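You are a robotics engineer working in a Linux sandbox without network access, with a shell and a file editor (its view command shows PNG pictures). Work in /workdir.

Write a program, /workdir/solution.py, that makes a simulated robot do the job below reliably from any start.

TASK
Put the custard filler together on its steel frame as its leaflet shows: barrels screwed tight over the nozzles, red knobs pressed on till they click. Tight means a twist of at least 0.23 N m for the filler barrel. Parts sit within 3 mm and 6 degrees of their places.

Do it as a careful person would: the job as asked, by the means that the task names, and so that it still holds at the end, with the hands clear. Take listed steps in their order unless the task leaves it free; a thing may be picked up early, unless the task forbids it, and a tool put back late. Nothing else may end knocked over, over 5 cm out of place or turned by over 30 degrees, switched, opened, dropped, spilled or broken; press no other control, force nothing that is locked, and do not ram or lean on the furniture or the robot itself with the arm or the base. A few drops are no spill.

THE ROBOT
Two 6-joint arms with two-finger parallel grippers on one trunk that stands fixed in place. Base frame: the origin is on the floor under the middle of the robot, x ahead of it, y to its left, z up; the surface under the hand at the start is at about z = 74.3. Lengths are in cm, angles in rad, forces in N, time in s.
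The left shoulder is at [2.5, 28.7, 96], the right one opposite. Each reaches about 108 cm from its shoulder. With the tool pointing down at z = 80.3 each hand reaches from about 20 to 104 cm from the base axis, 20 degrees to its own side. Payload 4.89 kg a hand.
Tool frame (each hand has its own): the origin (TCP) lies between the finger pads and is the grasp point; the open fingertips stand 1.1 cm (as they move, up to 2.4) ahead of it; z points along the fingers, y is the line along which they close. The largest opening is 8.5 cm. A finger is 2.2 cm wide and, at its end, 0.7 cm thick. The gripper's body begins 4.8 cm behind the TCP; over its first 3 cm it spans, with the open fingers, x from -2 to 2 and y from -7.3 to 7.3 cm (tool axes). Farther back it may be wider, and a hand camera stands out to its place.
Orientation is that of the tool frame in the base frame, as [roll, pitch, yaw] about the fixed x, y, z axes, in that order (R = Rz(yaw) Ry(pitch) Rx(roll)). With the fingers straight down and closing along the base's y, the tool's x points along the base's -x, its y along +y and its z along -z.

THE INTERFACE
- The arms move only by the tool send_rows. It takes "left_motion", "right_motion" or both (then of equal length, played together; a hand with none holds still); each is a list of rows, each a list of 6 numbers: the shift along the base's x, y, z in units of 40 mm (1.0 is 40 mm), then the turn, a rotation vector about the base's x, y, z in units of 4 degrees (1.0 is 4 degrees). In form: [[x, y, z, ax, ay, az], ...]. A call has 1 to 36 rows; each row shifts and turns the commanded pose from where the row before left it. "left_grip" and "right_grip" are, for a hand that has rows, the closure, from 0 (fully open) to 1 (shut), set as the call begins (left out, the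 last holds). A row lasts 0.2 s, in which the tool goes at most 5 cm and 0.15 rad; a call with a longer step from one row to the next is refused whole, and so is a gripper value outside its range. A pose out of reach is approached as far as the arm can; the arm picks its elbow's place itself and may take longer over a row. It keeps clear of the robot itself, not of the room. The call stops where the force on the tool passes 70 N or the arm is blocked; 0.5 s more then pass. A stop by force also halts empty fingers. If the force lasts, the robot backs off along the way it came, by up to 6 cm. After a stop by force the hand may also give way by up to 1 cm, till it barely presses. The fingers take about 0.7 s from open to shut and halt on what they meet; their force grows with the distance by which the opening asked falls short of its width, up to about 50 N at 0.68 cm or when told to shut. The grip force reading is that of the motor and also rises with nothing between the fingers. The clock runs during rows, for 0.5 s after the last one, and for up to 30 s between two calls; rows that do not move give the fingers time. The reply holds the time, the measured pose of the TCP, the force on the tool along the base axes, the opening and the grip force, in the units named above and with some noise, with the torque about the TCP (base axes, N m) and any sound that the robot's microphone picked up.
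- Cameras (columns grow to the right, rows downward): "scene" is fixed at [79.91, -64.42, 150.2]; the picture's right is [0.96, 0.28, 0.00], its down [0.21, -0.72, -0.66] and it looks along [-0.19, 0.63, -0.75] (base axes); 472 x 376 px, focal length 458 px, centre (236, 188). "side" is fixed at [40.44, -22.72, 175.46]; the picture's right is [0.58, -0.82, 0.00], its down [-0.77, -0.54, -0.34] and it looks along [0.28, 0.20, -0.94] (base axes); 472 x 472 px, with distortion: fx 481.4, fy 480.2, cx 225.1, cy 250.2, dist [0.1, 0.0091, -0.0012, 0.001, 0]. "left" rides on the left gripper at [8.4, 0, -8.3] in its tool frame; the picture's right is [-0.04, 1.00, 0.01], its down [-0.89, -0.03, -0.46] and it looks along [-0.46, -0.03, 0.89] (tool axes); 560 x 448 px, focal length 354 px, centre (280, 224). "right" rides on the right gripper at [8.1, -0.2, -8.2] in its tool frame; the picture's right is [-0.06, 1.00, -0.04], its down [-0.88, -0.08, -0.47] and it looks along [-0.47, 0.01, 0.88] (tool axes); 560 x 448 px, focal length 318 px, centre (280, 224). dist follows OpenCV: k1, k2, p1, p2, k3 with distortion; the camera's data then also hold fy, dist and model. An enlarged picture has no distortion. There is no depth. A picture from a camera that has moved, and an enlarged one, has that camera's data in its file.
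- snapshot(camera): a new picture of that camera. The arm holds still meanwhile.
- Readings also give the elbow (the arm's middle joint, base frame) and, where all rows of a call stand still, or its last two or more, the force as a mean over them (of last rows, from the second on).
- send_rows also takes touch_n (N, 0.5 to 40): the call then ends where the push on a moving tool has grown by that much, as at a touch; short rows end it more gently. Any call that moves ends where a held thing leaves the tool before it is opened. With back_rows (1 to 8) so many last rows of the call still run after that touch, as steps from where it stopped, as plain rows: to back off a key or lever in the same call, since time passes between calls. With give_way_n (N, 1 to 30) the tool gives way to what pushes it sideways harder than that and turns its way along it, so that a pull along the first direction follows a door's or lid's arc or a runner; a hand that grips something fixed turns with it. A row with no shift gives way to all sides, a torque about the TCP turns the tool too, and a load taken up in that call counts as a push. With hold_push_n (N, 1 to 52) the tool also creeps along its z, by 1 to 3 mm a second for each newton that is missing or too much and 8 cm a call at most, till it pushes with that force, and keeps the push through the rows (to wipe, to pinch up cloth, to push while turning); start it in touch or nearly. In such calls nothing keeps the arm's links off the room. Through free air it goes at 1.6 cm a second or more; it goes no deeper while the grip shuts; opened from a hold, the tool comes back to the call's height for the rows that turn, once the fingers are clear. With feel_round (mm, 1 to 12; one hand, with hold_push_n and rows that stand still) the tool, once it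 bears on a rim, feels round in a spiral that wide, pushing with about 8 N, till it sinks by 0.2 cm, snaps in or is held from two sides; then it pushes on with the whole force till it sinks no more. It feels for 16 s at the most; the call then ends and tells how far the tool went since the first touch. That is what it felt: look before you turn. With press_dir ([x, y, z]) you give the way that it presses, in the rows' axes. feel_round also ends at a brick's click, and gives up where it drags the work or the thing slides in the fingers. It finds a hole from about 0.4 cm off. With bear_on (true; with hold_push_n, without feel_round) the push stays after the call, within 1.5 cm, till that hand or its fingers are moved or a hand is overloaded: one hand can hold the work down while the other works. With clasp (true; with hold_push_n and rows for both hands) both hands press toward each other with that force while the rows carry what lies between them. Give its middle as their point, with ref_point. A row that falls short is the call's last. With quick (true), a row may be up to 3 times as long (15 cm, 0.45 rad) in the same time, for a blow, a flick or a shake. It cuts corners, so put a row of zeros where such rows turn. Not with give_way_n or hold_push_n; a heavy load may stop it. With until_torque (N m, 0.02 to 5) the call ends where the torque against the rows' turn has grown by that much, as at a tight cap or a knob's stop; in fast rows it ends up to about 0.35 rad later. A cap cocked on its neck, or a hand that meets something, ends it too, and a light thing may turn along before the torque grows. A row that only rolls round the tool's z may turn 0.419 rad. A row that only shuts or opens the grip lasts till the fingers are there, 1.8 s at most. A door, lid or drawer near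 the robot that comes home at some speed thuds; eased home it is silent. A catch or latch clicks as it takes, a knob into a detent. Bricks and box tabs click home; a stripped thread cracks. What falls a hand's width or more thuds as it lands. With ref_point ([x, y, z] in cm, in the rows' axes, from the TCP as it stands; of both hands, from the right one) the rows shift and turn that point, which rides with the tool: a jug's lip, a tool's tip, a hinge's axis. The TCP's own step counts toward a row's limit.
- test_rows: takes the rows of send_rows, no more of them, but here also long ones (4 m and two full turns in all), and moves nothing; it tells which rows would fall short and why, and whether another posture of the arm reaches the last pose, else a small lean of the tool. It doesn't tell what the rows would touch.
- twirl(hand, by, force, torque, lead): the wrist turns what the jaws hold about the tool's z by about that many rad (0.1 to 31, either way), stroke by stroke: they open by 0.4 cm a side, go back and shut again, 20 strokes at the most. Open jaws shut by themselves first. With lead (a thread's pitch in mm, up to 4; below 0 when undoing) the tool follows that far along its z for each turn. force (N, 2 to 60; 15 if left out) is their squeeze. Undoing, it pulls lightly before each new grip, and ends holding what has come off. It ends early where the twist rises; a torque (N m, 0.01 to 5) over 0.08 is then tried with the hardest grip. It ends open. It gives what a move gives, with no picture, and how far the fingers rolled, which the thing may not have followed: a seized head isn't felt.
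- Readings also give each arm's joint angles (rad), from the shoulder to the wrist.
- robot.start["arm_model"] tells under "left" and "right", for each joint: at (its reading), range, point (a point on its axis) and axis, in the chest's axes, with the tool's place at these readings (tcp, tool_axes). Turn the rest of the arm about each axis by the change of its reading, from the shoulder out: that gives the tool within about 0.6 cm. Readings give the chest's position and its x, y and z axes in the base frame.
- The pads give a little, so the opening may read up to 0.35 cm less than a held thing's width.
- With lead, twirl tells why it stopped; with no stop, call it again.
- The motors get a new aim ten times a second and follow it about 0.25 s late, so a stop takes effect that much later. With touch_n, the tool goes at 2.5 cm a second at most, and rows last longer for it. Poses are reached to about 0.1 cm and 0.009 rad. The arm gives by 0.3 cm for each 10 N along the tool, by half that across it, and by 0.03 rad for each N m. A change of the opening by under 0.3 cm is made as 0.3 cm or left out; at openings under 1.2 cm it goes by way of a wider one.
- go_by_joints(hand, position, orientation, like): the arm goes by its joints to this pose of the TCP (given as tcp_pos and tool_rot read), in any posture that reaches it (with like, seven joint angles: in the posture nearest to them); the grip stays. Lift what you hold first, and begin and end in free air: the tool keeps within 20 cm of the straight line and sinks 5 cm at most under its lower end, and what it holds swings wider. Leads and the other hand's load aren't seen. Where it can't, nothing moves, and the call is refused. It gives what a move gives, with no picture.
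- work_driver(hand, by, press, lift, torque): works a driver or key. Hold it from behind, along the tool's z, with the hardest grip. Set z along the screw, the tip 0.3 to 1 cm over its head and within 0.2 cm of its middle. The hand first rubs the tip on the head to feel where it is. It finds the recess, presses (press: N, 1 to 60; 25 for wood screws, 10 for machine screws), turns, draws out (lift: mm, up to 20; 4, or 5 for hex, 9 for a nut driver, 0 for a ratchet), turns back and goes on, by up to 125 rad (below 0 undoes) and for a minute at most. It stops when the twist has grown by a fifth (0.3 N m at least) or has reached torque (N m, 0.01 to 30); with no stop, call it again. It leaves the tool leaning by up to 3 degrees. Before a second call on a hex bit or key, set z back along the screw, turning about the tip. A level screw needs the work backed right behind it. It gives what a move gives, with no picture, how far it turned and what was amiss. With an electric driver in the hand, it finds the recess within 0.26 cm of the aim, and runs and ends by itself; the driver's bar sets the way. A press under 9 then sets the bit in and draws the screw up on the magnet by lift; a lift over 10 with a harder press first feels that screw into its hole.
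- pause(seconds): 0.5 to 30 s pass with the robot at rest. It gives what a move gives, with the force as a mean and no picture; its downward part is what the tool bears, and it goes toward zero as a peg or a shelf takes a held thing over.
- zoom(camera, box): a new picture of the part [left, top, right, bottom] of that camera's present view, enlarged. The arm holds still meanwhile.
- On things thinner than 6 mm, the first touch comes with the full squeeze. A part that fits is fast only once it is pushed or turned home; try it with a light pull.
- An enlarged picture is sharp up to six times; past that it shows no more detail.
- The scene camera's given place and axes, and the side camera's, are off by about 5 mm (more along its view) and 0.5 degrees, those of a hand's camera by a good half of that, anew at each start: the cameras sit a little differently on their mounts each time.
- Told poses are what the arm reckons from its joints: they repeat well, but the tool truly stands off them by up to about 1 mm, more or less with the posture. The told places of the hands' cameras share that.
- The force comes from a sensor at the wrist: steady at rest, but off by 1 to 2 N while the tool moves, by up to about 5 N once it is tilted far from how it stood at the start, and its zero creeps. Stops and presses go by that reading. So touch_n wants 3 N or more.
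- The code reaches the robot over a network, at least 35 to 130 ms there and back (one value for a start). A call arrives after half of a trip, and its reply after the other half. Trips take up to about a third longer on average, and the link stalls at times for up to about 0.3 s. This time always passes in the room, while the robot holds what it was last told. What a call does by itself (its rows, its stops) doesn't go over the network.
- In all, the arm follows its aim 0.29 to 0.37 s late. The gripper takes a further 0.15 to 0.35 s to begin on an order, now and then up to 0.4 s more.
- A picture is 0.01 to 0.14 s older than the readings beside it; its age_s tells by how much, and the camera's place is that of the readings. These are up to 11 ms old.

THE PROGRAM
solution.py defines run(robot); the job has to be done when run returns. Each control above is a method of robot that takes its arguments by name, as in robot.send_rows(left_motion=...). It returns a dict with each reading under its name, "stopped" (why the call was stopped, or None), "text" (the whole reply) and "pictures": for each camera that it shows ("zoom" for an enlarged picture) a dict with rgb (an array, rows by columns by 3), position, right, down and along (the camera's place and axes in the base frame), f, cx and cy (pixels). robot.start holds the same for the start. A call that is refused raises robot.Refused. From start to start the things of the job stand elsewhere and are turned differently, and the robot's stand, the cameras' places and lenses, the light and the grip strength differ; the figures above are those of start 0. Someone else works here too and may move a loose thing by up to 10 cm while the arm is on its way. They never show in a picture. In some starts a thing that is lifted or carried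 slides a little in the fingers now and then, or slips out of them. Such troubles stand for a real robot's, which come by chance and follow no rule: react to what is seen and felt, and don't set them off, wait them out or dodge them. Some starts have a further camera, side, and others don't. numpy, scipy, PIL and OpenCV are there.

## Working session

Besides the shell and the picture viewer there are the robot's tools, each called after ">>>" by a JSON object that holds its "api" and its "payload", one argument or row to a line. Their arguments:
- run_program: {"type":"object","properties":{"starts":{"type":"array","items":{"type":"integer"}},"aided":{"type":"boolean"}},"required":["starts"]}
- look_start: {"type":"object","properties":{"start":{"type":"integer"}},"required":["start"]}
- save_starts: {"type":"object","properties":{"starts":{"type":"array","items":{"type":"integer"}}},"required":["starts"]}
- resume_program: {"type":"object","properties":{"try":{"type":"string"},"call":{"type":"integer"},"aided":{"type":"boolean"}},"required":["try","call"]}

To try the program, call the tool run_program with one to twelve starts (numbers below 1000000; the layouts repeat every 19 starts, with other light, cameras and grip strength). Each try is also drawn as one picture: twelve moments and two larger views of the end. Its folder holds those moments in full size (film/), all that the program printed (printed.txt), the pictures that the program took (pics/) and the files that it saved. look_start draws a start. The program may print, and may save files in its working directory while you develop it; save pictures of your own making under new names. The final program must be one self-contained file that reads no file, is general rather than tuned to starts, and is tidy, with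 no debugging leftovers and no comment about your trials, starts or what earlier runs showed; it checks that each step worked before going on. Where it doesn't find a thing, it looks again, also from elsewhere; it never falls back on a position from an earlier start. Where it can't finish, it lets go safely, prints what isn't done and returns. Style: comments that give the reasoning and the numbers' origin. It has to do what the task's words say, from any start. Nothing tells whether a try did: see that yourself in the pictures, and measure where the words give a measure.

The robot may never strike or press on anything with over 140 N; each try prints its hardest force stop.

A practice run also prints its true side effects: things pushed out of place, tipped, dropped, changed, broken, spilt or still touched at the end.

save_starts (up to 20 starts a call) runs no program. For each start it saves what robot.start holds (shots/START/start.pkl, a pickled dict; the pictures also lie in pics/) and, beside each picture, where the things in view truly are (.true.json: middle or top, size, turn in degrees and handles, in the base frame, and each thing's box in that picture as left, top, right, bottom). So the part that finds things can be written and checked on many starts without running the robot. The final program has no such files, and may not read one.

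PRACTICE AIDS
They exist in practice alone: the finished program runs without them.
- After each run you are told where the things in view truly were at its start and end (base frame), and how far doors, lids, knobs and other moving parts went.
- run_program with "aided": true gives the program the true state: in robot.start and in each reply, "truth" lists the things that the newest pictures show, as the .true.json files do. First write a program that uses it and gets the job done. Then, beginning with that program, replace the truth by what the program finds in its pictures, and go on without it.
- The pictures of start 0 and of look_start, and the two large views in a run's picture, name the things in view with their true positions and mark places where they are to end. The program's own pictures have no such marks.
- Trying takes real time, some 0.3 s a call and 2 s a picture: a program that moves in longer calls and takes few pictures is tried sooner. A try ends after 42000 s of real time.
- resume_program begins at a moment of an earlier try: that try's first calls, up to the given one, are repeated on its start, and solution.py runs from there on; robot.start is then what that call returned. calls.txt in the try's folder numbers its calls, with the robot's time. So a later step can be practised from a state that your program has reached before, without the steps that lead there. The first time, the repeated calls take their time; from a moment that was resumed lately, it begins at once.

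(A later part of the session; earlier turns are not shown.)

```bash
cd /workdir && wc -l src/*.py dev/hook.py && cat src/50_job.py
```

```text
  329 src/10_shapes.py
  342 src/20_arm.py
  342 src/30_vision.py
  204 src/35_world.py
  204 src/40_plan.py
  377 src/50_job.py
  105 dev/hook.py
 1903 total


# ------------------------------------------------------------------------------------- job

class Unfinished(Exception):
    """The job can't go on."""


BENCH_GUESS = 74.3  # the data sheet's bench height; it only aims the first look
TWIST = 0.45  # N m: about twice the 0.23 that counts as tight
TOUCH = 6  # N: well over the force sensor's error on the move


class Job:
    """The steps of the job, each with its check."""

    def __init__(self, robot):
        self.robot, self.world = robot, World()
        self.left, self.right = (Arm(robot, name, self.world) for name in ("left", "right"))
        self.world.scene = Camera(robot, "scene", self.world)
        self.silent = collections.Counter()  # for each knob, its presses without a click

    # Looking

    def find_frame(self):
        """Looks for the frame ahead of the hands, which start on either side of the work."""
        ahead = np.array([72, (self.left.pose[1, 3] + self.right.pose[1, 3]) / 2 + 3, BENCH_GUESS + BOSS_TOP])
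        for x, y, slant in ((0, 0, 0.45), (0, 0, 0.2), (5, -15, 0.45), (10, 0, 0.6), (-10, 0, 0.2), (0, 8, 0.45)):
            around = ahead + [x, y, 0]
            self.left.look_at(around, 55, [slant, 0, -1], 0)
            for camera in (self.left.camera, self.world.scene):
                self.world.frame = find_frame(camera.view(around, 48), around)
                if self.world.frame:
                    return
        raise Unfinished("the frame is not to be seen")

    def calibrate(self):
        """Shows the frame to each camera, to those on the hands from all round; returns the views."""
        world, views = self.world, []
        top = world.spot(0, 0, BOSS_TOP)
        for arm in world.arms:
            for heading, x, y, distance in ((0, 0.1, 0, 36), (0, 0.7, 0.3, 26), (60, 0, 0.6, 25),
                                            (130, -0.3, 0.1, 26), (-60, 0.3, -0.6, 25), (-130, 0.1, -0.1, 26)):
                if arm.look_at(top, distance, world.frame.pose[:3, :3] @ [x, y, -1], world.frame.yaw + heading):
                    views.append(arm.camera.view(top, 21))
            if arm is self.left:
                arm.park()
                views.append(world.scene.view(world.frame.middle, 24))
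        world.frame = calibrate(world.frame, views)
        if (likeness(world.frame, views, []) or 0) < 0.7:
            raise Unfinished("the cameras don't agree on where the frame is")
        return views

    def look(self, target, distance, span, ray=-UP):
        """A view by the arm on that side, or by the one that is out already; none if neither can."""
        for arm in sorted(self.world.arms, key=lambda arm: abs(target[1] - arm.parking[1, 3]) + 25 * arm.parked):
            if arm.look_at(target, distance, ray, self.world.frame.yaw):
                return [arm.camera.view(target, span)]
        return []

    def sweep(self, xs, distance, ray=-UP):
        """Overlapping views of the whole bench, from the right to the left."""
        return [view for row, y in enumerate((-38, -19, 0, 19, 38)) for x in xs[::(-1) ** row]
                for view in self.look(self.world.spot(x, y), distance, 42, ray)]

    def survey(self):
        world = self.world
        self.find_frame()
        # Until the leaflet is seen, an oversized one stands in for it.
        stand_in = Thing("leaflet", world.frame.pose @ shift([15, -2, 0]) @ pitched(30), 1.25)
        world.things = [stand_in]
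        views = self.calibrate() + self.sweep((-17, 10), 46)
        world.things = []
        world.find_leaflet(views)
        world.things = world.things or [stand_in]
        world.find_missing(views)

    def further_views(self):
        """Ever wider rounds of views: where a thing went missing, the whole bench, then aslant."""
        if self.world.last_seen is not None:
            yield [view for ray in ([0.3, 0.25, -1], [-0.1, -0.3, -1])
                   for view in self.look(self.world.last_seen, 36, 36, ray)]
        yield self.sweep((-17, 10), 46)
        yield self.sweep((-28, -4, 22), 42, [0.7, 0, -1])
        for y in (0.8, -0.8):
            yield self.sweep((-10, 14), 40, [-0.3, y, -1])

    def look_for(self, kind):
        """Looks until a loose part of that kind, and all that just went missing, is on the map."""
        world, views = self.world, []
        for more in self.further_views():
            views += more
            world.strike_off(views)
            world.find_seated(kind, views)
            world.find_missing(views)
            if not world.missing[kind]:
                break
        world.last_seen = None
        if world.empty_seats(kind) and not world.loose(kind):
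            raise Unfinished(f"a {kind} is not to be found")

    def watch(self, arm, part, close):
        """Makes sure that a part and its neighbours still are where they were, and refines its place."""
        views = [arm.camera.view(part.middle, 2 * part.radius + 4 if close else 28)]
        for thing in self.world.strike_off(views):
            raise Setback(f"a {thing.kind} is no longer where it was")
        # Only a close view tells a knob's dome from the end with the hole.
        guesses = [part] + [part.end_for_end()] * (close and part.kind == "knob")
        best_score = least_likeness(part)
        for found, score in [self.world.refit(guess, views, part) for guess in guesses]:
            if score and score > best_score:
                part.pose, best_score = found.pose, score + 0.02

    def both_views(self, arm, part):
        return [camera.view(part.middle, 2 * part.radius + 4) for camera in (arm.camera, self.world.scene)]

    def measure_held(self, arm):
        """Finds how the part sits between the pads; returns how far it had slid or swung along them."""
        part, solids = arm.held.moved(arm.pose), self.world.solids()
        views = self.both_views(arm, part)
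        pads = arm.pose @ shift((fingertip(arm.width) - 0.6) * UP)
        found = best = part
        best_score = least_likeness(part)
        for wide in (1, 4, 4, 2):
            found = fit(found, views, solids, (0.15 * wide, 0.03, 0.15 * wide), (0.5, 2 * wide, 0.5), pads)
            score = likeness(found, views, solids) or 0
            if score > best_score + 0.015:
                best, best_score = found, score
        arm.grip = arm.grip._replace(held=best.moved(np.linalg.inv(arm.pose)))
        return length(best.skin - part.skin).max()

    def in_place(self, arm, part, within):
        """Whether a seated part is seen within so many cm of its place on the map, and upright."""
        views, solids = self.both_views(arm, part), self.world.solids(but=[part])
        found = fit(part, views, solids, (0.1, 0.1, 0.3), (1.5, 1.5, 0.3))
        return bool((likeness(found, views, solids) or 0) > least_likeness(part)
                    and length(found.middle - part.middle) < within and found.tilt < 5)

    # Handling

    def reach(self, arm, grip, way):
        """Brings the open fingers around a part; false if they meet something on the way."""
        part, planned = way.site, way.site.pose
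        tool, near, hover = way.empty
        arm.tried.append(tool)
        arm.other.park()
        arm.set_opening(grip.opening)
        arm.go(hover, SETTLE)

        def checked(pose, close):
            if not part.seated:
                self.watch(arm, part, close)
            if length(part.skin - part.at(planned).skin).max() > 0.5:
                raise Setback(f"the {part.kind} doesn't lie quite as it seemed to")
            return part.pose @ np.linalg.inv(planned) @ pose

        near = checked(near, close=False)
        arm.way_back = [hover]
        arm.line(near, rest=SETTLE)
        tool = checked(tool, close=True)
        arm.way_back = [near, hover]
        return not arm.line(tool, 0.45, SETTLE, touch_n=TOUCH)

    def fetch(self, plan):
        arm, part, planned = plan.arm, plan.pick.site, plan.pick.site.pose
        if not self.reach(arm, plan.grip, plan.pick):
            raise Setback(f"the fingers met something beside the {part.kind}")
        arm.set_opening(0)
        # The pads give by up to 0.35 cm.
        if not -0.45 < arm.width - plan.grip.width < 0.3:
            arm.set_opening(plan.grip.opening)
            self.world.lose(part)
            raise Setback(f"the fingers missed the {part.kind}")
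        self.world.things.remove(part)
        if part.kind == "bar" and self.world.missing["rest"]:  # the bar hid it, so it is worth a look now
            self.world.last_seen = part.middle
        arm.grip = plan.grip
        arm.way_back = list(part.pose @ np.linalg.inv(planned) @ plan.pick.loaded[1:])
        arm.back_out()

    def lower(self, arm, part, tool, entry):
        """Lowers the held part by feel toward the tool's pose; true if it gets deep enough."""
        def height():
            return arm.pose[2, 3] - tool[2, 3]

        def sink(start):
            arm.line(shift((tool[2, 3] - 0.6 - start[2, 3]) * UP) @ start, 0.2, touch_n=TOUCH)

        for _ in range(2):  # the second move takes out what the first one missed
            arm.line(shift((entry + 0.5) * UP) @ tool, 0.45, SETTLE, touch_n=TOUCH)
        sink(tool)
        if part.seated and height() > entry - 0.35:  # it stands on the rim
            arm.call(self.robot.send_rows, hold_push_n=9, feel_round=4, press_dir=[0, 0, -1],
                     **{f"{arm.name}_motion": [[0] * 6] * 5})
            sink(arm.pose)
        deep_enough = slide_of(part) + 0.3
        if (0 if part.kind == "piston" else deep_enough) < height() < entry - 0.35:
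            arm.push_down(tool[2, 3], PARTS[part.kind].push)
        return height() < (min(deep_enough, entry - 0.35) if part.seated else deep_enough)

    def deliver(self, arm, goals):
        """Takes the held part to the handiest of the goals and leaves it there."""
        world, kind, clicks = self.world, arm.held.kind, arm.clicks
        way = way_to_any(arm, arm.grip, goals, world.solids())
        if way is None:
            raise Setback(f"the {kind} can't be set down in this grip")
        part, place = way.site, way.loaded[0] @ arm.held.pose
        entry = part.seated * (PARTS[kind].entry - PARTS[kind].rest) * part.scale
        arm.tried.append(way.loaded[0])
        arm.go(way.loaded[-1])
        arm.way_back = [way.loaded[-1]]
        for _ in range(4):
            arm.line(shift((entry + 2.2) * UP) @ place @ np.linalg.inv(arm.held.pose), 1.0, SETTLE)
            # After a large correction the part is measured again before it is lowered.
            if self.measure_held(arm) < 0.4 and self.lower(arm, part, place @ np.linalg.inv(arm.held.pose), entry):
                break
        else:
            if kind == "knob" and part.seated:  # so it must be its dome that meets the pin
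                arm.grip = arm.grip._replace(held=arm.held.end_for_end())
            raise Setback(f"the {kind} doesn't go into its place")
        opening, arm.grip, arm.tried = arm.grip.opening, None, []
        world.things.append(part)
        arm.way_back = list(arm.pose @ np.linalg.inv(way.empty[0]) @ way.empty[1:])
        arm.set_opening(opening)
        arm.back_out()
        if not part.seated:
            self.watch(arm, part, close=False)
        elif kind == "piston":  # if the fingers slid down its rod, it still stands high
            part.fast = self.in_place(arm, part, 0.18)
        elif not self.in_place(arm, part, 0.3):
            world.lose(part)
            raise Setback(f"the {kind} didn't stay in its place")
        elif kind == "knob":
            part.fast = arm.clicks > clicks

    def handier_way(self, part, grip):
        """The arm that gets at a seated part more easily, and its way there."""
        ways = [(arm, way_to(arm, grip, part, self.world.solids(but=[part]))) for arm in self.world.arms]
        if not any(way for _, way in ways):
            raise Unfinished(f"neither hand gets at the {part.kind}")
        return min(filter(all, ways), key=lambda pair: pair[0].parked + pair[1].cost)

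    def tighten(self, barrel):
        """Screws a barrel down until the wrist feels the twist, and sees that it went all the way."""
        grip = grip_on("barrel", barrel.scale, HOLDS["barrel"][1], 0, 0.8)
        arm, way = self.handier_way(barrel, grip)
        if not self.reach(arm, grip, way):
            raise Setback("the fingers met the barrel's rim")
        # The collar sinks by 7 mm in under three turns, so the thread's pitch is 2.5 mm.
        for _ in range(3):
            reply = arm.call(self.robot.twirl, hand=arm.name, by=24, force=30, torque=TWIST, lead=2.5)
            if reply["stopped"]:
                break
        arm.set_opening(grip.opening)
        arm.back_out()
        barrel.pose[2, 3] = self.world.bench + PARTS["barrel"].home * barrel.scale
        if "torque asked for" not in (reply["stopped"] or ""):
            raise Setback("the barrel isn't tight yet")
        if not self.in_place(arm, barrel, 0.25):
            raise Setback("the barrel jammed on its thread")
        barrel.fast = True

    def press(self, part):
        """Presses a piston or a knob home with the shut fingertips; a knob has to click."""
        top = part.shape.skin[:, 2].max()
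        grip = grip_on(part.kind, part.scale, Hold(top + 0.3, 0, 0), 0, 0)
        arm, way = self.handier_way(part, grip)
        clicks = arm.clicks
        self.reach(arm, grip, way)
        # The level asked for a knob is out of its reach, so only its click or the force ends the push.
        arm.push_down(way.empty[0][2, 3] - (0.8 if part.kind == "knob" else 0.3), PARTS[part.kind].push)
        arm.back_out()
        part.pose[2, 3] = self.world.bench + PARTS[part.kind].home * part.scale
        if not self.in_place(arm, part, 0.28):
            self.world.lose(part)
            raise Setback(f"the {part.kind} isn't in its place after the press")
        if part.kind == "knob" and arm.clicks == clicks:
            self.silent[part] += 1
            if self.silent[part] < 3:
                raise Setback("the knob didn't click")
            print("A knob is in its place and bears the full force, but no click was heard.")
        part.fast = True

    # Choosing what to do

    def plan_shift(self, part):
        """A plan, and its goals, to lay a part where it can be taken straight to its seat later."""
        world = self.world
        solids, seats = world.solids(but=[part]), world.empty_seats(part.kind)
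        later = world.solids_at(part.kind, but=[part])
        places = free_places(world, part, solids + later)
        handy = (place for place in places if plan_move(world, place, seats, later, EASY))
        for goals in (list(itertools.islice(handy, 5)), places):
            plan = goals and plan_move(world, part, goals, solids)
            if plan:
                return plan, goals
        return None, None

    def boxed_in(self):
        """Yields the loose parts so near the frame that they'd be much harder to take in their turn."""
        world = self.world
        for part in (part for kind in PARTS for part in world.loose(kind)):
            if world.frame.distance(part.skin, 12).min() < 12:
                later = plan_move(world, part, [part], world.solids_at(part.kind, but=[part]))
                if plan_move(world, part, [part], world.solids(but=[part]), later.cost - EASY if later else np.inf):
                    yield part

    def mount_one(self, kind):
        """Seats the handiest part of a kind or, if all lie awkwardly, lays one out better."""
        world = self.world
        seats = world.empty_seats(kind)
        options = [(plan_move(world, part, seats, world.solids(but=[part])), seats) for part in world.loose(kind)]
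        if not any(plan and plan.cost < EASY + 1 for plan, _ in options):
            options += [self.plan_shift(part) for part in world.loose(kind)]
        options = [(plan.cost + EASY * (goals is not seats), plan, goals) for plan, goals in options if plan]
        if not options:
            raise Unfinished(f"no {kind} can be taken without knocking something")
        _, plan, goals = min(options, key=lambda option: option[0])
        self.fetch(plan)
        self.deliver(plan.arm, goals)

    def get_clear(self):
        """Draws the hands out from among the things and lays down what they still hold."""
        for arm in self.world.arms:
            arm.back_out()
            if arm.held:
                self.deliver(arm, free_places(self.world, arm.held.moved(arm.pose), self.world.solids()))

    def work_on(self, kind):
        """Does what is left of the leaflet's step for that kind of part."""
        world = self.world
        self.get_clear()
        if world.last_seen is not None or world.missing[kind]:
            self.look_for(kind)
        for part in self.boxed_in():
            plan, goals = self.plan_shift(part)
            if plan:
                self.fetch(plan)
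                self.deliver(plan.arm, goals)
        while world.undone(kind):
            slack = [part for part in world.seated() if not part.fast]
            if slack:
                (self.tighten if kind == "barrel" else self.press)(slack[0])
            elif world.loose(kind):
                self.mount_one(kind)
            else:
                self.look_for(kind)

    def assemble(self):
        for step in [self.survey] + [functools.partial(self.work_on, kind) for kind in PARTS]:
            for _ in range(15):
                try:
                    step()
                    break
                except (Setback, self.robot.Refused) as setback:
                    print(f"Trying again: {setback}.")
            else:
                raise Unfinished("too many setbacks")

    def finish(self):
        for step in (self.get_clear, self.get_clear, self.left.park, self.right.park):
            try:
                step()
            except Setback as setback:
                print(f"While getting clear: {setback}.")


def run(robot):
    job = Job(robot)
    try:
        job.assemble()
    except Unfinished as reason:
        print(f"Giving up: {reason}.")
    finally:
        job.finish()
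    undone = [f"{job.world.undone(kind)} x {kind}" for kind in PARTS if job.world.undone(kind)]
    print("Not done: " + ", ".join(undone) if undone else "The custard filler is together.")
```

```bash
cd /workdir && cat src/40_plan.py && cat dev/hook.py
```

```text
# -------------------------------------------------------------------------------- planning

# held: the part in tool axes; width: the part's, between the pads; opening: the fingers' around it.
Grip = collections.namedtuple("Grip", "cost held width opening")
# empty, loaded: the tool's poses from where it holds a part at the site up to travelling height.
Way = collections.namedtuple("Way", "cost site empty loaded")
Plan = collections.namedtuple("Plan", "cost arm grip pick")
EASY = 3.8  # the cost of a plan that turns a part upright with room all round, and a little more

# Where the pads may take a part: how far along its axis (the bar: from its middle), its width
# there, how far the fingertips reach past that place, a cost for the less secure holds, and by
# how many degrees the fingers close askew to its diameter.
Hold = collections.namedtuple("Hold", "along width depth cost skew", defaults=[0, 0])
HOLDS = {
    "nozzle": [Hold(4.08, 2.62, 0.55), Hold(4.08, 2.62, 0.3, 0.5), Hold(2.4, 1.68, 0.3, 1)],
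    "barrel": [Hold(4.4, 3.71, 1.1), Hold(5.7, 3.71, 1.1, 0.4), Hold(6.3, 3.71, 0.5, 1.5), Hold(1.1, 4.26, 0.6, 1.5)],
    "piston": [Hold(6.3, 1.3, 0.7), Hold(6.5, 1.3, 0.35, 0.5), Hold(4.4, 1.3, 0.5, 1), Hold(1.3, 3.0, 0.5, 1)],
    "knob": [Hold(0.95, 2.22, 0.6), Hold(1.0, 2.22, 0.25, 0.6)],
    "bar": [Hold(along, 2.62, depth, (along / 2.5) ** 2 + 0.9 - 2 * depth)
            for along in range(-4, 5) for depth in (0.45, 0.25)],
}
# These are just good enough to fish a part out of a corner that it has rolled into.
MAKESHIFT_HOLDS = {
    "nozzle": [Hold(1.5, 1.68, 0.2, 2)] + [Hold(4.12, 2.62, 0.3, 2, side * 30) for side in (-1, 1)]
    + [Hold(2.25, 4.5, 0.3, 2, side * 90) for side in (-1, 1)],
    "barrel": [Hold(3.65, 7.3, 0.3, 2, side * 90) for side in (-1, 1)]
    + [Hold(0.9, 4.7, 0.3, 3, side * 25) for side in (-1, 1)],
    "piston": [Hold(8.5, 0.75, 0.3, 2)] + [Hold(1.27, 3.9, 0.3, 2, side * 38) for side in (-1, 1)],
    "knob": [Hold(0.85, 2.66, 0.3, 2, side * 45) for side in (-1, 1)]
    + [Hold(1.0, 1.98, 0.3, 2, side * 90) for side in (-1, 1)],
    "bar": [Hold(side * along, 2.62, 0.4, along / 2) for side in (-1, 1) for along in (5.5, 8)]
    + [Hold(along, 1.12, 0.6, 2, side * 90) for side in (-1, 1) for along in (-3, 3)],
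}


def grip_on(kind, scale, hold, pitch, play, aside=0):
    """A hold with the fingers at `pitch` degrees to the part's axis and `play` cm beside it when open.

    With the part `aside` of the pads' middle, a slanting finger's lower corner stays off the bench.
    """
    place, crosswise = ([0, hold.along, 0.56], 90) if kind == "bar" else ([0, 0, hold.along], 0)
    width = hold.width * scale
    pose = (shift([aside, 0, fingertip(width) - hold.depth]) @ pitched(pitch) @ POINTING_DOWN
            @ turn([np.radians(hold.skew), 0, 0]) @ yawed(crosswise) @ shift(-scale * np.array(place)))
    return Grip(hold.cost + 2.5 * (0.8 - play), Thing(kind, pose, scale), width, min(width + 2 * play, WIDEST))


@functools.lru_cache(maxsize=None)
def grips(kind, scale, makeshift):
    """All grips in which only the pads touch the part."""
    if makeshift:
        choices = HOLDS[kind] + MAKESHIFT_HOLDS[kind], range(-180, 180, 5), [0.35], (-0.55, -0.25, 0.55)
    else:
        choices = HOLDS[kind], range(-180, 180, 9), (0.8, 0.35)
    found = []
    for choice in itertools.product(*choices):
        grip = grip_on(kind, scale, *choice)
        balls = hand_balls(grip.width)
        if np.min(grip.held.distance(balls[:, :3], 5) - balls[:, 3]) > -0.05:
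            found.append(grip)
    return found


def tool_poses(arm, grip, site):
    """The reachable tool poses that hold a part at a site, each with a cost for its awkwardness."""
    spins = np.arange(0, 360, 180 if site.kind == "bar" else 10)
    tools = site.pose @ yawed(spins) @ np.linalg.inv(grip.held.pose)
    joints, reached = arm.solve(tools)
    tilt, lean = degrees_between(tools[:, :3, 2], -UP), degrees_between(tools[:, :3, 1], UP) - 90
    to_limit = np.minimum(joints - JOINT_LOW, JOINT_HIGH - joints).min(1)
    cost = (tilt / 45) ** 2 + (lean / 12) ** 2 + 2 * np.maximum(0.4 - to_limit, 0) + 0.05 * np.abs(joints[:, 5])
    for tried in arm.tried:  # a second try had better differ from the first
        if length(tried[:3, 3] - site.middle) < site.radius + 3:
            turned = length(turn_between(tried, tools))
            cost += 2 * np.exp(-2 * turned ** 2) * (length(tools[:, :3, 3] - tried[:3, 3]) < 1.5)
    keep = reached & (tilt < 100) & (np.abs(lean) < 32)
    return tools[keep], cost[keep]


def crowding(arm, poses, width, solids, slide):
    """A cost for how close the hand comes to things at each pose; infinite where it would touch.

    The bench, the frame and what is seated on it may be felt for over the last `slide` cm.
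    Loose things get a wider berth, since a nozzle on its tip falls at the lightest touch.
    """
    balls = hand_balls(width)
    centres, radii = carry(poses, balls[:, :3]), balls[:, 3]
    firm = [thing for thing in solids if thing.seated or thing.kind == "frame"]
    loose = [thing for thing in solids if thing not in firm]
    to_firm = arm.world.room(centres + slide * UP, radii, firm, 0).min(-1)
    to_loose = arm.world.room(centres, radii, loose, -np.inf).min(-1)
    cost = (np.maximum(0.45 - to_firm, 0) / 0.4) ** 2 + (np.maximum(1.0 - to_loose, 0) / 0.4) ** 2
    return np.where((to_firm < 0.12) | (to_loose < 0.2), np.inf, cost)


def poor_sight(arm, grip, tool):
    """A cost that is low where the two cameras see a held part from well apart."""
    eye = carry(np.linalg.inv(tool), arm.world.scene.mount[None, :3, 3])[0]
    points, middle = grip.held.skin[::9], grip.held.middle
    spread = length(np.cross(unit(eye - middle), unit(arm.camera.mount[:3, 3] - middle)))
    return 0.8 * (1 - spread + behind_balls(points, eye, hand_balls(grip.width)).mean())


def along_corners(corners):
    return np.concatenate([corners[:1]] + [between(a, b, 2.0) for a, b in zip(corners, corners[1:])])


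def way_out(world, part, solids):
    """The shifts that take a part from under whatever overhangs it, so that it can go straight up."""
    def room(shifts):
        return world.room(part.skin + shifts[:, None], 0, solids, -np.inf).min()

    at_rest, options = room(np.zeros((1, 3))), []
    slides = [(0, 0, 0.6)] + list(itertools.product((0.6, 1.2, 2, 3, 4.5, 6, 8), range(0, 360, 30), (0.6, 0.12)))
    for far, bearing, rise in slides:
        first = rise * UP
        second = first + far * yawed(world.frame.yaw + bearing)[:3, 0]
        if far == 0 or room(spaced(first, second, 0.5)) > min(at_rest, 0.25) - 0.13:
            options.append((room(spaced(second + 0.3 * UP, second + 12 * UP, 0.6)), [first, second]))
            if options[-1][0] > 0.45:
                break
    return max(options, key=lambda option: option[0])[1]


def way_to(arm, grip, site, solids, slide=0.0, shifts=()):
    """The cheapest way for the hand to get to and from a site, with the part and without; or None."""
    def raised(pose, by):
        return shift(max(by, 0.5) * UP) @ pose

    tools, costs = tool_poses(arm, grip, site)
    if not len(tools):
        return None
    world, best = arm.world, None
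    least = costs + crowding(arm, tools, grip.opening, solids, slide)
    low, high = site.skin[:, 2].min() - world.bench, site.skin[:, 2].max() - world.bench
    lift = max(TALLEST + 1.4, PARTS[site.kind].entry * site.scale + 2.5 if site.seated else 0) - low
    for i, back in itertools.product(np.argsort(least), (4, 8)):
        if least[i] >= (best.cost if best else np.inf):
            break
        # The empty hand comes and goes along its fingers; their tips are up to 3 cm below the TCP.
        near = tools[i] @ shift(-back * UP)
        empty = np.array([tools[i], near, raised(near, world.bench + max(TALLEST, high) + 4.4 - near[2, 3])])
        loaded = [tools[i]] + [shift(by) @ tools[i] for by in shifts]
        loaded = np.array(loaded + [raised(loaded[-1], lift)])
        cost = (costs[i] + 0.02 * back + site.seated * poor_sight(arm, grip, tools[i]))
        if cost >= (best.cost if best else np.inf):
            continue
        joints, reached = arm.solve(np.concatenate([along_corners(empty), along_corners(loaded)]))
        if reached.all() and arm.link_room(joints, solids, 0, arm.other.parking).min() > 0.2:
            cost += max(crowding(arm, along_corners(empty), grip.opening, solids, slide).max(),
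                        crowding(arm, along_corners(loaded), grip.width, solids, slide).max())
            if cost < (best.cost if best else np.inf):
                best = Way(cost, site, empty, loaded)
    return best


def slide_of(goal):
    """From how high a part may be let go: in its seat, or 3 mm over the bench."""
    return PARTS[goal.kind].slide if goal.seated else 0.3


def way_to_any(arm, grip, goals, solids):
    ways = [way_to(arm, grip, goal, solids, slide_of(goal)) for goal in goals]
    return min(filter(None, ways), key=lambda way: way.cost, default=None)


def plan_move(world, part, goals, solids, limit=np.inf, makeshift=False):
    """The cheapest arm and grip, at a cost under the limit, that take a part to one of the goals; or None."""
    options = []
    for arm, grip in itertools.product(world.arms, grips(part.kind, part.scale, makeshift)):
        own = grip.cost + 0.2 * arm.parked
        at_pick = np.min(tool_poses(arm, grip, part)[1], initial=np.inf)
        if own + at_pick < limit:
            at_goal = min(np.min(tool_poses(arm, grip, goal)[1], initial=np.inf) for goal in goals)
            options.append((own + at_pick + at_goal, own, at_goal, arm, grip))
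    shifts, best = way_out(world, part, solids), None
    for least, own, at_goal, arm, grip in sorted(options, key=lambda option: option[0]):
        if least >= limit:
            break
        pick = way_to(arm, grip, part, solids, shifts=shifts)
        place = pick and own + pick.cost + at_goal < limit and way_to_any(arm, grip, goals, solids)
        if place and own + pick.cost + place.cost < limit:
            best = Plan(own + pick.cost + place.cost, arm, grip, pick)
            limit = best.cost - 0.3  # a smaller gain isn't worth the search
    return best


def free_places(world, part, solids):
    """The part in its steady ways to rest, at the roomiest spots of the bench that lie near it."""
    tilts = {"nozzle": (0, 77), "barrel": (0, 93), "piston": (0, 90), "knob": (0, 90), "bar": (0,)}
    spots = carry(world.frame.pose, grid(np.arange(-30, 13, 3), np.arange(-30, 31, 3), [0]))
    places = []
    for tilt in tilts[part.kind]:
        for yaw in range(0, 360 if tilt else 180 if part.kind == "bar" else 1, 45):
            model = part.resting(yawed(world.frame.yaw + yaw) @ pitched(tilt))
            room = world.room(model.skin[::7] + spots[:, None], 0, solids, -np.inf, 9).min(1)
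            merit = np.minimum(room, 9) - 0.05 * length(spots - part.middle) - 0.05 * length(spots - world.spot(-15, 0))
            for _ in range(2):
                spot = spots[np.argmax(merit)]
                places.append((merit.max() - 3 * bool(tilt), model.moved(shift(spot))))
                merit[length(spots - spot) < 18] = -np.inf
    return [place for _, place in sorted(places, key=lambda pair: -pair[0])]


# ---- development hook (not part of the final program)
import pickle as _pk, time as _time, traceback as _tb
np.set_printoptions(precision=2, suppress=True, linewidth=200)
_VIEWS = []; _LAST = {}; _LOG = []
_NAMES = {'bar': 'push bar', 'nozzle': 'steel nozzle', 'piston': 'white piston', 'barrel': 'filler barrel', 'knob': 'red knob', 'rack': 'nozzle rack', 'rest': 'bar rest', 'mould': 'small nylon mould'}
def _say(*a):
    if not _LOG: _LOG.append(open('notes.txt', 'w'))
    print(_LAST.get('n'), f"{_LAST.get('t', 0):.0f}s", *a, file=_LOG[0], flush=True)
def _err(thing):
    c = [t for t in _LAST.get('truth') or [] if t['name'] == _NAMES.get(thing.kind)]
    if not c: return ''
    t = min(c, key=lambda t: length(thing.middle - t['centre']))
    return f"err {thing.middle - t['centre']} tilt {thing.tilt:.1f}/{t['tilt']}"
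def _state(w):
    return dict(frame=w.frame and (w.frame.pose.copy(), w.frame.scale), things=[(t.kind, t.pose.copy(), t.scale, t.seated, t.fast) for t in w.things], missing=dict(w.missing), last_seen=w.last_seen,
        fix={c.name: c.fix.copy() for c in [a.camera for a in w.arms] + [w.scene]}, offset={a.name: a.offset.copy() for a in w.arms}, tool={a.name: a.pose.copy() for a in w.arms},
        held={a.name: (a.held.kind, a.held.pose.copy(), a.grip.width, a.grip.opening) for a in w.arms if a.held}, width={a.name: a.width for a in w.arms}, way_back={a.name: list(a.way_back) for a in w.arms})
_vinit = View.__init__
def _vnew(self, picture, camera):
    _vinit(self, picture, camera)
    _VIEWS.append(dict(n=_LAST.get('n'), tag='/'.join(f.name for f in _tb.extract_stack()[-7:-2] if not f.name.startswith(('_', '<'))), hand=camera.name, balls=np.float32(self.robot_balls),
        pic={k: v for k, v in picture.items() if k != 'rgb'}, truth=_LAST.get('newest'), **_state(camera.world)))
    if len(_VIEWS) % 10 == 0: _pk.dump(_VIEWS, open('views.pkl', 'wb'))
View.__init__ = _vnew
def _wrap(cls, name):
    def deco(f):
        old = getattr(cls, name); setattr(cls, name, lambda *a, **k: f(old, *a, **k))
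    return deco
_lk = likeness
def likeness(*a, **k):
    r = _lk(*a, **k); _LAST['liked'] = a[0]; _LAST.setdefault('like', []).append((a[0].kind[:4], r and round(float(r), 2))); return r
def _likes():
    return ' '.join(f'{k}{v}' for k, v in [x for x in _LAST.pop('like', []) if x[1] is not None][-12:])
@_wrap(Job, 'survey')
def _f(old, job):
    old(job); w = job.world; _likes()
    _say('SURVEY', w.frame.pose[:3, 3], f'{w.frame.yaw:.1f} {w.frame.scale:.3f}', 'missing', dict(+w.missing))
@_wrap(Job, 'look_for')
def _f(old, job, kind):
    w = job.world; before = list(w.things); _say('LOOK_FOR', kind, dict(+w.missing))
    try: old(job, kind)
    finally: _say('  found', [(t.kind, t.middle, _err(t)) for t in w.things if t not in before], 'missing', dict(+w.missing), _likes())
@_wrap(Job, 'fetch')
def _f(old, job, plan):
    p = plan.pick.site
    _say('FETCH', p.kind, p.middle, plan.arm.name, f'cost {plan.cost:.1f} grip {plan.grip.cost:.1f} pick {plan.pick.cost:.1f} tilt {degrees_between(plan.pick.empty[0][:3, 2], -UP):.0f}', 'out', plan.pick.loaded[-2][:3, 3] - plan.pick.loaded[0][:3, 3])
    old(job, plan); _say(f'  width {plan.arm.width} / {plan.grip.width:.2f}')
@_wrap(Job, 'watch')
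def _f(old, job, arm, part, span):
    m = part.middle; _likes()
    try: old(job, arm, part, span)
    finally: _say('  watch', part.middle - m, _err(part), _likes())
@_wrap(Job, 'measure_held')
def _f(old, job, arm, *a):
    h = arm.held; _likes(); r = old(job, arm, *a)
    _say('  held', arm.held.pose[:3, 3] - h.pose[:3, 3], np.degrees(turn_between(h.pose, arm.held.pose)).round(1), 'before', _err(h.moved(arm.pose)), 'after', _err(arm.held.moved(arm.pose)), _likes()); return r
@_wrap(Job, 'lower')
def _f(old, job, arm, part, tool, *a):
    _LAST['felt'] = ''; _LAST['fmax'] = 0; r = old(job, arm, part, tool, *a)
    _say('  lower', r, arm.pose[:3, 3] - tool[:3, 3], f'tilt {degrees_between(tool[:3, 2], -UP):.0f}', 'seat' if a[0] else 'BENCH', 'F', _LAST['fmax'], _LAST['felt']); return r
@_wrap(Job, 'in_place')
def _f(old, job, arm, part, *a):
    _likes(); r = old(job, arm, part, *a); f = _LAST['liked']; _say('  in_place', r, 'seen', f.middle - part.middle, f'{f.tilt:.1f}', _err(part), _likes()); return r
@_wrap(Job, 'press')
def _f(old, job, knob):
    _LAST['fmax'] = 0
    try: old(job, knob)
    finally: _say('  press', _LAST['fmax'])
_sinit = Setback.__init__
Setback.__init__ = lambda self, text: (_say('SETBACK', text), _sinit(self, text))[1]
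class _Spy:
    def __init__(s, robot):
        s._r = robot; s.start = robot.start; s.Refused = robot.Refused; s.log = open('trace.txt', 'w'); s.n = 0; s.t = {}
    def __getattr__(s, name):
        def call(**k):
            t = _time.time(); s.n += 1
            try: r = getattr(s._r, name)(**k)
            except s.Refused as e:
                s.log.write(f'{s.n} {name} REFUSED {e}\n'); raise
            s.t[name] = s.t.get(name, 0) + _time.time() - t
            _LAST.update(n=s.n, t=r.get('time_s', _LAST.get('t', 0)))
            if name == 'zoom':
                _LAST['newest'] = r.get('truth') or []
                _LAST['truth'] = _LAST['newest'] + (_LAST.get('truth', []) if k['camera'] == 'scene' else [])
            hand = k.get('hand') or k.get('camera') or ('left' if 'left_motion' in k else 'right')
            extra = [l[:150] for l in r['text'].split('\n') if not l.startswith(('left_', 'right_', 'chest', 'time_s')) and 'joints allow' not in l]
            args = {a: (len(v) if 'motion' in a else round(v, 2) if isinstance(v, float) else v) for a, v in k.items()}
            state = ' '.join(str(r.get(x, '')) for x in ['time_s'] + [hand + '_' + x for x in ('tcp_pos', 'width', 'grasp_force', 'contact_force', 'ft_torque')])
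            if hand + '_contact_force' in r: _LAST['fmax'] = max(_LAST.get('fmax', 0), r[hand + '_contact_force'][2])
            if 'feel_round' in k: _LAST['felt'] = f'FELT {extra}'
            if name == 'twirl' or 'heard' in r['text']: _say('  ', name, extra)
            who = '/'.join([f.name for f in _tb.extract_stack()[:-1] if f.name not in ('send', 'call') and not f.name.startswith(('_', '<'))][-3:])
            s.log.write(f'{s.n} {who} {name} {args} {state} {extra}\n'); s.log.flush()
            r.pop('truth', None)
            return r
        return call
_run = run
def run(robot):
    spy = _Spy(robot); t = _time.time()
    try: _run(spy)
    finally:
        _pk.dump(_VIEWS, open('views.pkl', 'wb'))
        _say('real', round(_time.time() - t), 'cpu', round(_time.process_time()), {k: round(v) for k, v in spy.t.items()}, 'views', len(_VIEWS))
```

```bash
cd /workdir && cat src/10_shapes.py
```

```text
"""Puts the custard filler together: nozzles, barrels, pistons, push bar, knobs.

Every thing is known by its shape. The hands' cameras are first calibrated on the bolted
frame, then a survey maps what lies on the bench. Each part is fetched with a grasp that is
planned against that map, measured in the fingers, lowered into its place by feel and
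checked in a picture. Lengths are in cm; poses are 4 x 4 matrices in the base frame.
"""
import collections
import functools
import itertools

import cv2
import numpy as np
from scipy.ndimage import gaussian_filter1d
from scipy.optimize import least_squares
from scipy.spatial.transform import Rotation

# ----------------------------------------------------------------------------------- poses

UP = np.array([0.0, 0.0, 1.0])
POINTING_DOWN = np.diag([-1.0, 1.0, -1.0, 1.0])


def shift(vector):
    """The pose, or stack of poses, that shifts by vector."""
    vector = np.asarray(vector, float)
    pose = np.tile(np.eye(4), vector.shape[:-1] + (1, 1))
    pose[..., :3, 3] = vector
    return pose


def turn(vector):
    """The pose, or stack of poses, that turns by a rotation vector."""
    vector = np.asarray(vector, float)
    pose = np.tile(np.eye(4), vector.shape[:-1] + (1, 1))
    matrices = Rotation.from_rotvec(vector.reshape(-1, 3)).as_matrix()
    pose[..., :3, :3] = matrices.reshape(vector.shape[:-1] + (3, 3))
    return pose


def yawed(degrees):
    return turn(np.multiply.outer(np.radians(degrees), UP))


def pitched(degrees):
    return turn(np.multiply.outer(np.radians(degrees), [0.0, 1.0, 0.0]))


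def carry(pose, points):
    """Points (n x 3) moved by a pose, or by each of a stack of poses."""
    return points @ np.swapaxes(pose[..., :3, :3], -1, -2) + pose[..., None, :3, 3]


def turn_between(start, end):
    """The rotation vector, in base axes, that turns one pose into another."""
    relative = end[..., :3, :3] @ np.swapaxes(start[..., :3, :3], -1, -2)
    return Rotation.from_matrix(relative).as_rotvec()


def length(vector):
    return np.linalg.norm(vector, axis=-1)


def unit(vector):
    return vector / np.maximum(length(vector), 1e-9)[..., None]


def degrees_between(a, b):
    return np.degrees(np.arccos(np.clip(np.sum(unit(a) * unit(b), -1), -1, 1)))


def spaced(start, end, step):
    """Evenly spread points between two ends, at most step apart, half a step in."""
    start, end = np.asarray(start, float), np.asarray(end, float)
    count = max(1, int(np.ceil(length(end - start) / step)))
    return start + np.outer((np.arange(count) + 0.5) / count, end - start)


def grid(*axes):
    return np.array(list(itertools.product(*axes)), float)


# ---------------------------------------------------------------------------------- shapes

class Shape:
    """A rigid body made of boxes and of a turned profile that stands at each centre.

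    profile: (height, radius) along the outside; rings: (height, radius) of circles that show
    as edges; boxes: (middle, size); marks: for each colour, points that show in it.
    """

    def __init__(self, profile=(), rings=(), boxes=(), centres=((0, 0),), marks=None, step=0.25):
        self.bands = [(a, b) for a, b in zip(profile, profile[1:]) if b[0] > a[0]]
        self.rings = rings
        self.boxes = [(np.array(mid, float), np.array(size) / 2) for mid, size in boxes]
        self.centres = np.array([(x, y, 0.0) for x, y in centres])
        self.marks, self.step = marks or {}, step
        self.skin, self.creases = self._skin(), self._creases()
        self.middle = (self.skin.min(0) + self.skin.max(0)) / 2
        self.half = self.skin.max(0) - self.middle
        inner = self.middle + 0.7 * (self.skin - self.middle)
        self.bulk = np.vstack([self.skin, inner[self.distance(inner) < 0]])

    def _skin(self):
        """Points on the surface, close enough together to test for collisions."""
        parts = []
        angles = np.radians(np.arange(0, 360, 22.5))
        for (low, high), centre in itertools.product(self.bands, self.centres):
            for z, r in np.linspace(low, high, 2 + int(high[0] - low[0])):
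                parts.append(centre + np.c_[r * np.cos(angles), r * np.sin(angles), 0 * angles + z])
        for mid, half in self.boxes:
            parts.append(mid + grid(*[np.linspace(-h, h, 2 + int(2 * h)) for h in half]))
        return np.vstack(parts)

    def distance(self, points):
        """From the surface to each point; below zero inside."""
        best = np.full(points.shape[:-1], np.inf)
        z = points[..., 2]
        for centre in self.centres if self.bands else ():
            r = np.hypot(points[..., 0] - centre[0], points[..., 1] - centre[1])
            for (z0, r0), (z1, r1) in self.bands:
                side = r - r0 - (r1 - r0) * np.clip((z - z0) / (z1 - z0), 0, 1)
                end = np.maximum(z0 - z, z - z1)
                corner = np.sqrt(side * side + end * end)
                best = np.minimum(best, np.where((side > 0) & (end > 0), corner,
                                                 np.maximum(side, end)))
        for mid, half in self.boxes:
            over = np.abs(points - mid) - half
            best = np.minimum(best, length(np.maximum(over, 0)) + np.minimum(over.max(-1), 0))
        return best

    def hides(self, points, eye):
        """Whether the line from each point to the eye cuts more than a hair into the body."""
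        hair = 0.015
        rays = eye - points + 1e-9
        hidden = np.zeros(len(points), bool)
        for mid, half in self.boxes:
            faces = (mid + np.multiply.outer([-1, 1], half - hair)[:, None] - points) / rays
            hidden |= np.maximum(faces.min(0).max(1), 0) < np.minimum(faces.max(0).min(1), 1)
        for centre in self.centres if self.bands else ():
            z0, r0, z1, r1 = np.reshape(self.bands, (-1, 4)).T[:, :, None]
            (x, y, z), (dx, dy, dz) = (points - centre).T, rays.T
            slope = (r1 - r0) / (z1 - z0)
            r, dr = r0 - hair + slope * (z - z0), slope * dz
            first, last = np.sort(np.clip([(z0 + hair - z) / dz, (z1 - hair - z) / dz], 0, 1), 0)
            # Along the ray, the squared distance from the axis less the squared radius is a parabola.
            vertex = (r * dr - x * dx - y * dy) / (dx * dx + dy * dy - dr * dr)
            t = np.array([first, last, np.clip(vertex, first, last)])
            hidden |= np.any((np.hypot(x + t * dx, y + t * dy) < r + t * dr) & (first < last), (0, 1))
        return hidden

    def faces(self, points, eye):
        """Whether the eye sees each surface point from over 25 degrees, and so well inside the outline."""
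        return (self.distance(points + 0.3 * unit(eye - points)) > 0.13) & ~self.hides(points, eye)

    def _creases(self):
        """Points on the rings and box edges, each followed by its direction (n x 6)."""
        parts = []
        for (z, r), centre in itertools.product(self.rings, self.centres):
            a = np.linspace(0, 2 * np.pi, max(10, int(2 * np.pi * r / self.step)), endpoint=False)
            ring = centre + np.c_[r * np.cos(a), r * np.sin(a), 0 * a + z]
            parts.append(np.c_[ring, -np.sin(a), np.cos(a), 0 * a])
        for (mid, half), axis in itertools.product(self.boxes, range(3)):
            for signs in grid([0], (-1, 1), (-1, 1)):
                along, edge = np.eye(3)[axis], mid + np.roll(signs, axis) * half
                line = spaced(edge - along * half, edge + along * half, 2 * self.step)
                parts.append(np.c_[line, np.tile(along, (len(line), 1))])
        return np.vstack(parts)

    def outline(self, eye):
        """The edges that an eye sees, as points and directions."""
        parts = [self.creases]
        for ((z0, r0), (z1, r1)), centre in itertools.product(self.bands, self.centres):
            x, y, z = eye - centre
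            # A cone's flank is seen edge-on where its normal is square to the line of sight.
            cosine = (r0 + (r1 - r0) * (z - z0) / (z1 - z0)) / max(np.hypot(x, y), 1e-6)
            # Seen from nearly above, a flank looks short and gets fewer points.
            step = self.step * length(eye - centre) / max(np.hypot(x, y), 1e-6)
            for sign in (-1, 1) if abs(cosine) < 1 and z1 - z0 > step / 2 else ():
                angle = np.arctan2(y, x) + sign * np.arccos(cosine)
                out = np.array([np.cos(angle), np.sin(angle), 0])
                low, high = centre + r0 * out + z0 * UP, centre + r1 * out + z1 * UP
                line = spaced(low, high, step)
                parts.append(np.c_[line, np.tile(unit(high - low), (len(line), 1))])
        edges = np.vstack(parts)
        points, rays = edges[:, :3], unit(eye - edges[:, :3])
        shown = ~self.hides(points, eye) & (np.abs(np.sum(rays * edges[:, 3:], 1)) < 0.985)
        return points[shown], edges[shown, 3:]

    @functools.lru_cache(maxsize=None)
    def sketch(self, side):
        """Up to 90 points of the outline from about that side, in random order."""
        points, directions = self.outline(self.middle + 45 * unit(np.array(side, float)))
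        some = np.random.default_rng(0).permutation(len(points))[:90]
        return points[some], directions[some]


def circle(radius, heights):
    angles = np.radians(np.arange(0, 360, 45))
    return np.array([(radius * np.cos(a), radius * np.sin(a), z) for z in heights for a in angles])


# Sizes are measured in close pictures of a kit whose seats are 7.04 apart. A kit's parts all
# scale alike, by some percent, and the frame gives that scale. Each origin is at the foot.
PITCH, BOSS_TOP = 7.04, 6.18
SHAPES = {
    "frame": Shape(
        profile=[(5.05, 1.38), (6.05, 1.38), (6.08, 1.3)], rings=[(6.085, 0.93), (BOSS_TOP, 1.29)],
        boxes=[((0, 0, 4.81), (6.34, 23.41, 0.48))]
        + [((0, side * 11.35, 2.46), (6.34, 0.71, 4.22)) for side in (-1, 1)]
        + [((0, side * 10.555, 0.175), (9.23, 2.21, 0.35)) for side in (-1, 1)],
        centres=[(0, -PITCH), (0, 0), (0, PITCH)]),
    "nozzle": Shape(
        profile=[(0, 0.41), (2.0, 0.84), (3.75, 0.84), (3.75, 1.31), (4.4, 1.31), (4.5, 1.22)],
        rings=[(0, 0.41), (3.78, 1.31), (4.5, 1.225), (4.5, 0.68)],
        marks={"plain": circle(1.0, [4.5])}),
    "barrel": Shape(
        profile=[(0, 2.03), (0.1, 2.13), (1.93, 2.13), (2.03, 2.08), (2.03, 1.855), (7.3, 1.85)],
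        rings=[(0, 1.58), (0, 2.03), (2.03, 2.08), (2.03, 1.855), (7.3, 1.85)],
        marks={"blue": circle(2.13, [0.5, 1.4]), "plain": circle(1.85, [6.0])}),
    "piston": Shape(
        profile=[(0, 1.38), (0.12, 1.5), (2.53, 1.5), (2.53, 0.65), (7.31, 0.65), (7.31, 0.375),
                 (9.07, 0.375), (9.28, 0.2)],
        rings=[(z, 1.5) for z in (0.12, 0.6, 0.8, 1.78, 1.98, 2.53)] + [(7.31, 0.65), (9.07, 0.375)],
        marks={"plain": circle(1.2, [2.53])}),
    "knob": Shape(
        profile=[(0, 1.04), (0.08, 1.11), (1.4, 1.11), (1.74, 0.99), (1.9, 0.6), (1.98, 0.0)],
        rings=[(0, 0.42), (0.08, 1.11), (1.74, 0.99)],
        marks={"red": np.vstack([circle(1.11, [0.8]), circle(0.75, [0]), circle(0.6, [1.9])])}, step=0.15),
    "bar": Shape(
        boxes=[((0, 0, 0.56), (2.62, 18.18, 1.12))], rings=[(1.12, 0.46)],
        centres=[(0, -PITCH), (0, 0), (0, PITCH)],
        marks={"plain": grid((-0.7, 0.7), (-8, -5, -2, 2, 5, 8), [1.12])}),
    "rack": Shape(
        boxes=[((0, 0, 1.5), (3.74, 16.87, 3.0))],
        marks={"blue": np.vstack([grid((-1.3, 1.3), (-7.6, -3, 3, 7.6), [3.0]),
                                  grid((-1.87, 1.87), (-7.6, -3, 3, 7.6), [1.5])])}),
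    "rest": Shape(
        boxes=[((0, 0, 0.22), (3.98, 7.27, 0.44))]
        + [((0, side * 4.13, 0.71), (4.36, 0.99, 1.42)) for side in (-1, 1)],
        marks={"blue": np.vstack([grid((-1.7, 1.7), (-2, 0, 2), [0.44]),
                                  grid((-1.9, 1.9), (-4.1, 4.1), [1.42])])}),
    "mould": Shape(
        profile=[(0, 2.8), (3.2, 2.8), (3.48, 2.65)], rings=[(3.48, 2.65), (3.48, 2.29)],
        marks={"plain": circle(2.5, [3.48])}),
    # The leaflet's board, from its lower edge up; it leans back on a stand.
    "leaflet": Shape(boxes=[((0.15, 0, 15.25), (0.3, 42.0, 30.5))], step=0.6),
}


class Thing:
    """A shape at a pose."""

    def __init__(self, kind, pose, scale, seated=False):
        self.kind, self.pose, self.scale = kind, pose, scale
        self.shape = SHAPES[kind]
        self.seated = seated  # it is in its place on the frame
        self.fast = kind in ("nozzle", "bar")  # the others have yet to be screwed or pressed home

    def at(self, pose):
        return Thing(self.kind, pose, self.scale, self.seated)

    def moved(self, motion):
        return self.at(motion @ self.pose)

    def end_for_end(self):
        middle = shift(self.shape.middle * self.scale)
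        return self.at(self.pose @ middle @ pitched(180) @ np.linalg.inv(middle))

    def point(self, local):
        return self.pose[:3, 3] + np.asarray(local) * self.scale @ self.pose[:3, :3].T

    def local(self, points):
        return (points - self.pose[:3, 3]) @ self.pose[:3, :3] / self.scale

    @property
    def middle(self):
        return self.point(self.shape.middle)

    @property
    def radius(self):
        return length(self.shape.half) * self.scale

    @property
    def skin(self):
        return self.point(self.shape.skin)

    @property
    def axis(self):
        return self.pose[:3, 2]

    @property
    def yaw(self):
        return np.degrees(np.arctan2(self.pose[1, 0], self.pose[0, 0]))

    @property
    def tilt(self):
        return degrees_between(self.axis, UP)

    def distance(self, points, within):
        """Distances to the surface, worked out only where they may be under `within`."""
        local = self.local(points)
        over = np.abs(local - self.shape.middle) - self.shape.half
        result = np.maximum(np.maximum(over[..., 0], over[..., 1]), over[..., 2]) * self.scale
        near = result < within
        if near.any():
            result[near] = self.shape.distance(local[near]) * self.scale
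        return result

    def overlaps(self, other):
        apart = length(self.middle - other.middle)
        if apart > self.radius + other.radius:
            return False
        return apart < 0.8 or any(a.distance(b.point(b.shape.bulk), 0).min() < -0.25
                                  for a, b in ((self, other), (other, self)))

    def resting(self, turned, height=0.0):
        """The thing so turned, resting at that height with its middle over the origin."""
        thing = self.at(turned)
        return thing.moved(shift(-np.r_[thing.middle[:2], thing.skin[:, 2].min() - height]))

    def outline(self, eye):
        points, directions = self.shape.outline(self.local(eye))
        return self.point(points), directions @ self.pose[:3, :3].T

    def sketch(self, eye):
        side = np.round(7 * unit(self.local(eye) - self.shape.middle))
        points, directions = self.shape.sketch(tuple(side))
        return self.point(points), directions @ self.pose[:3, :3].T
```

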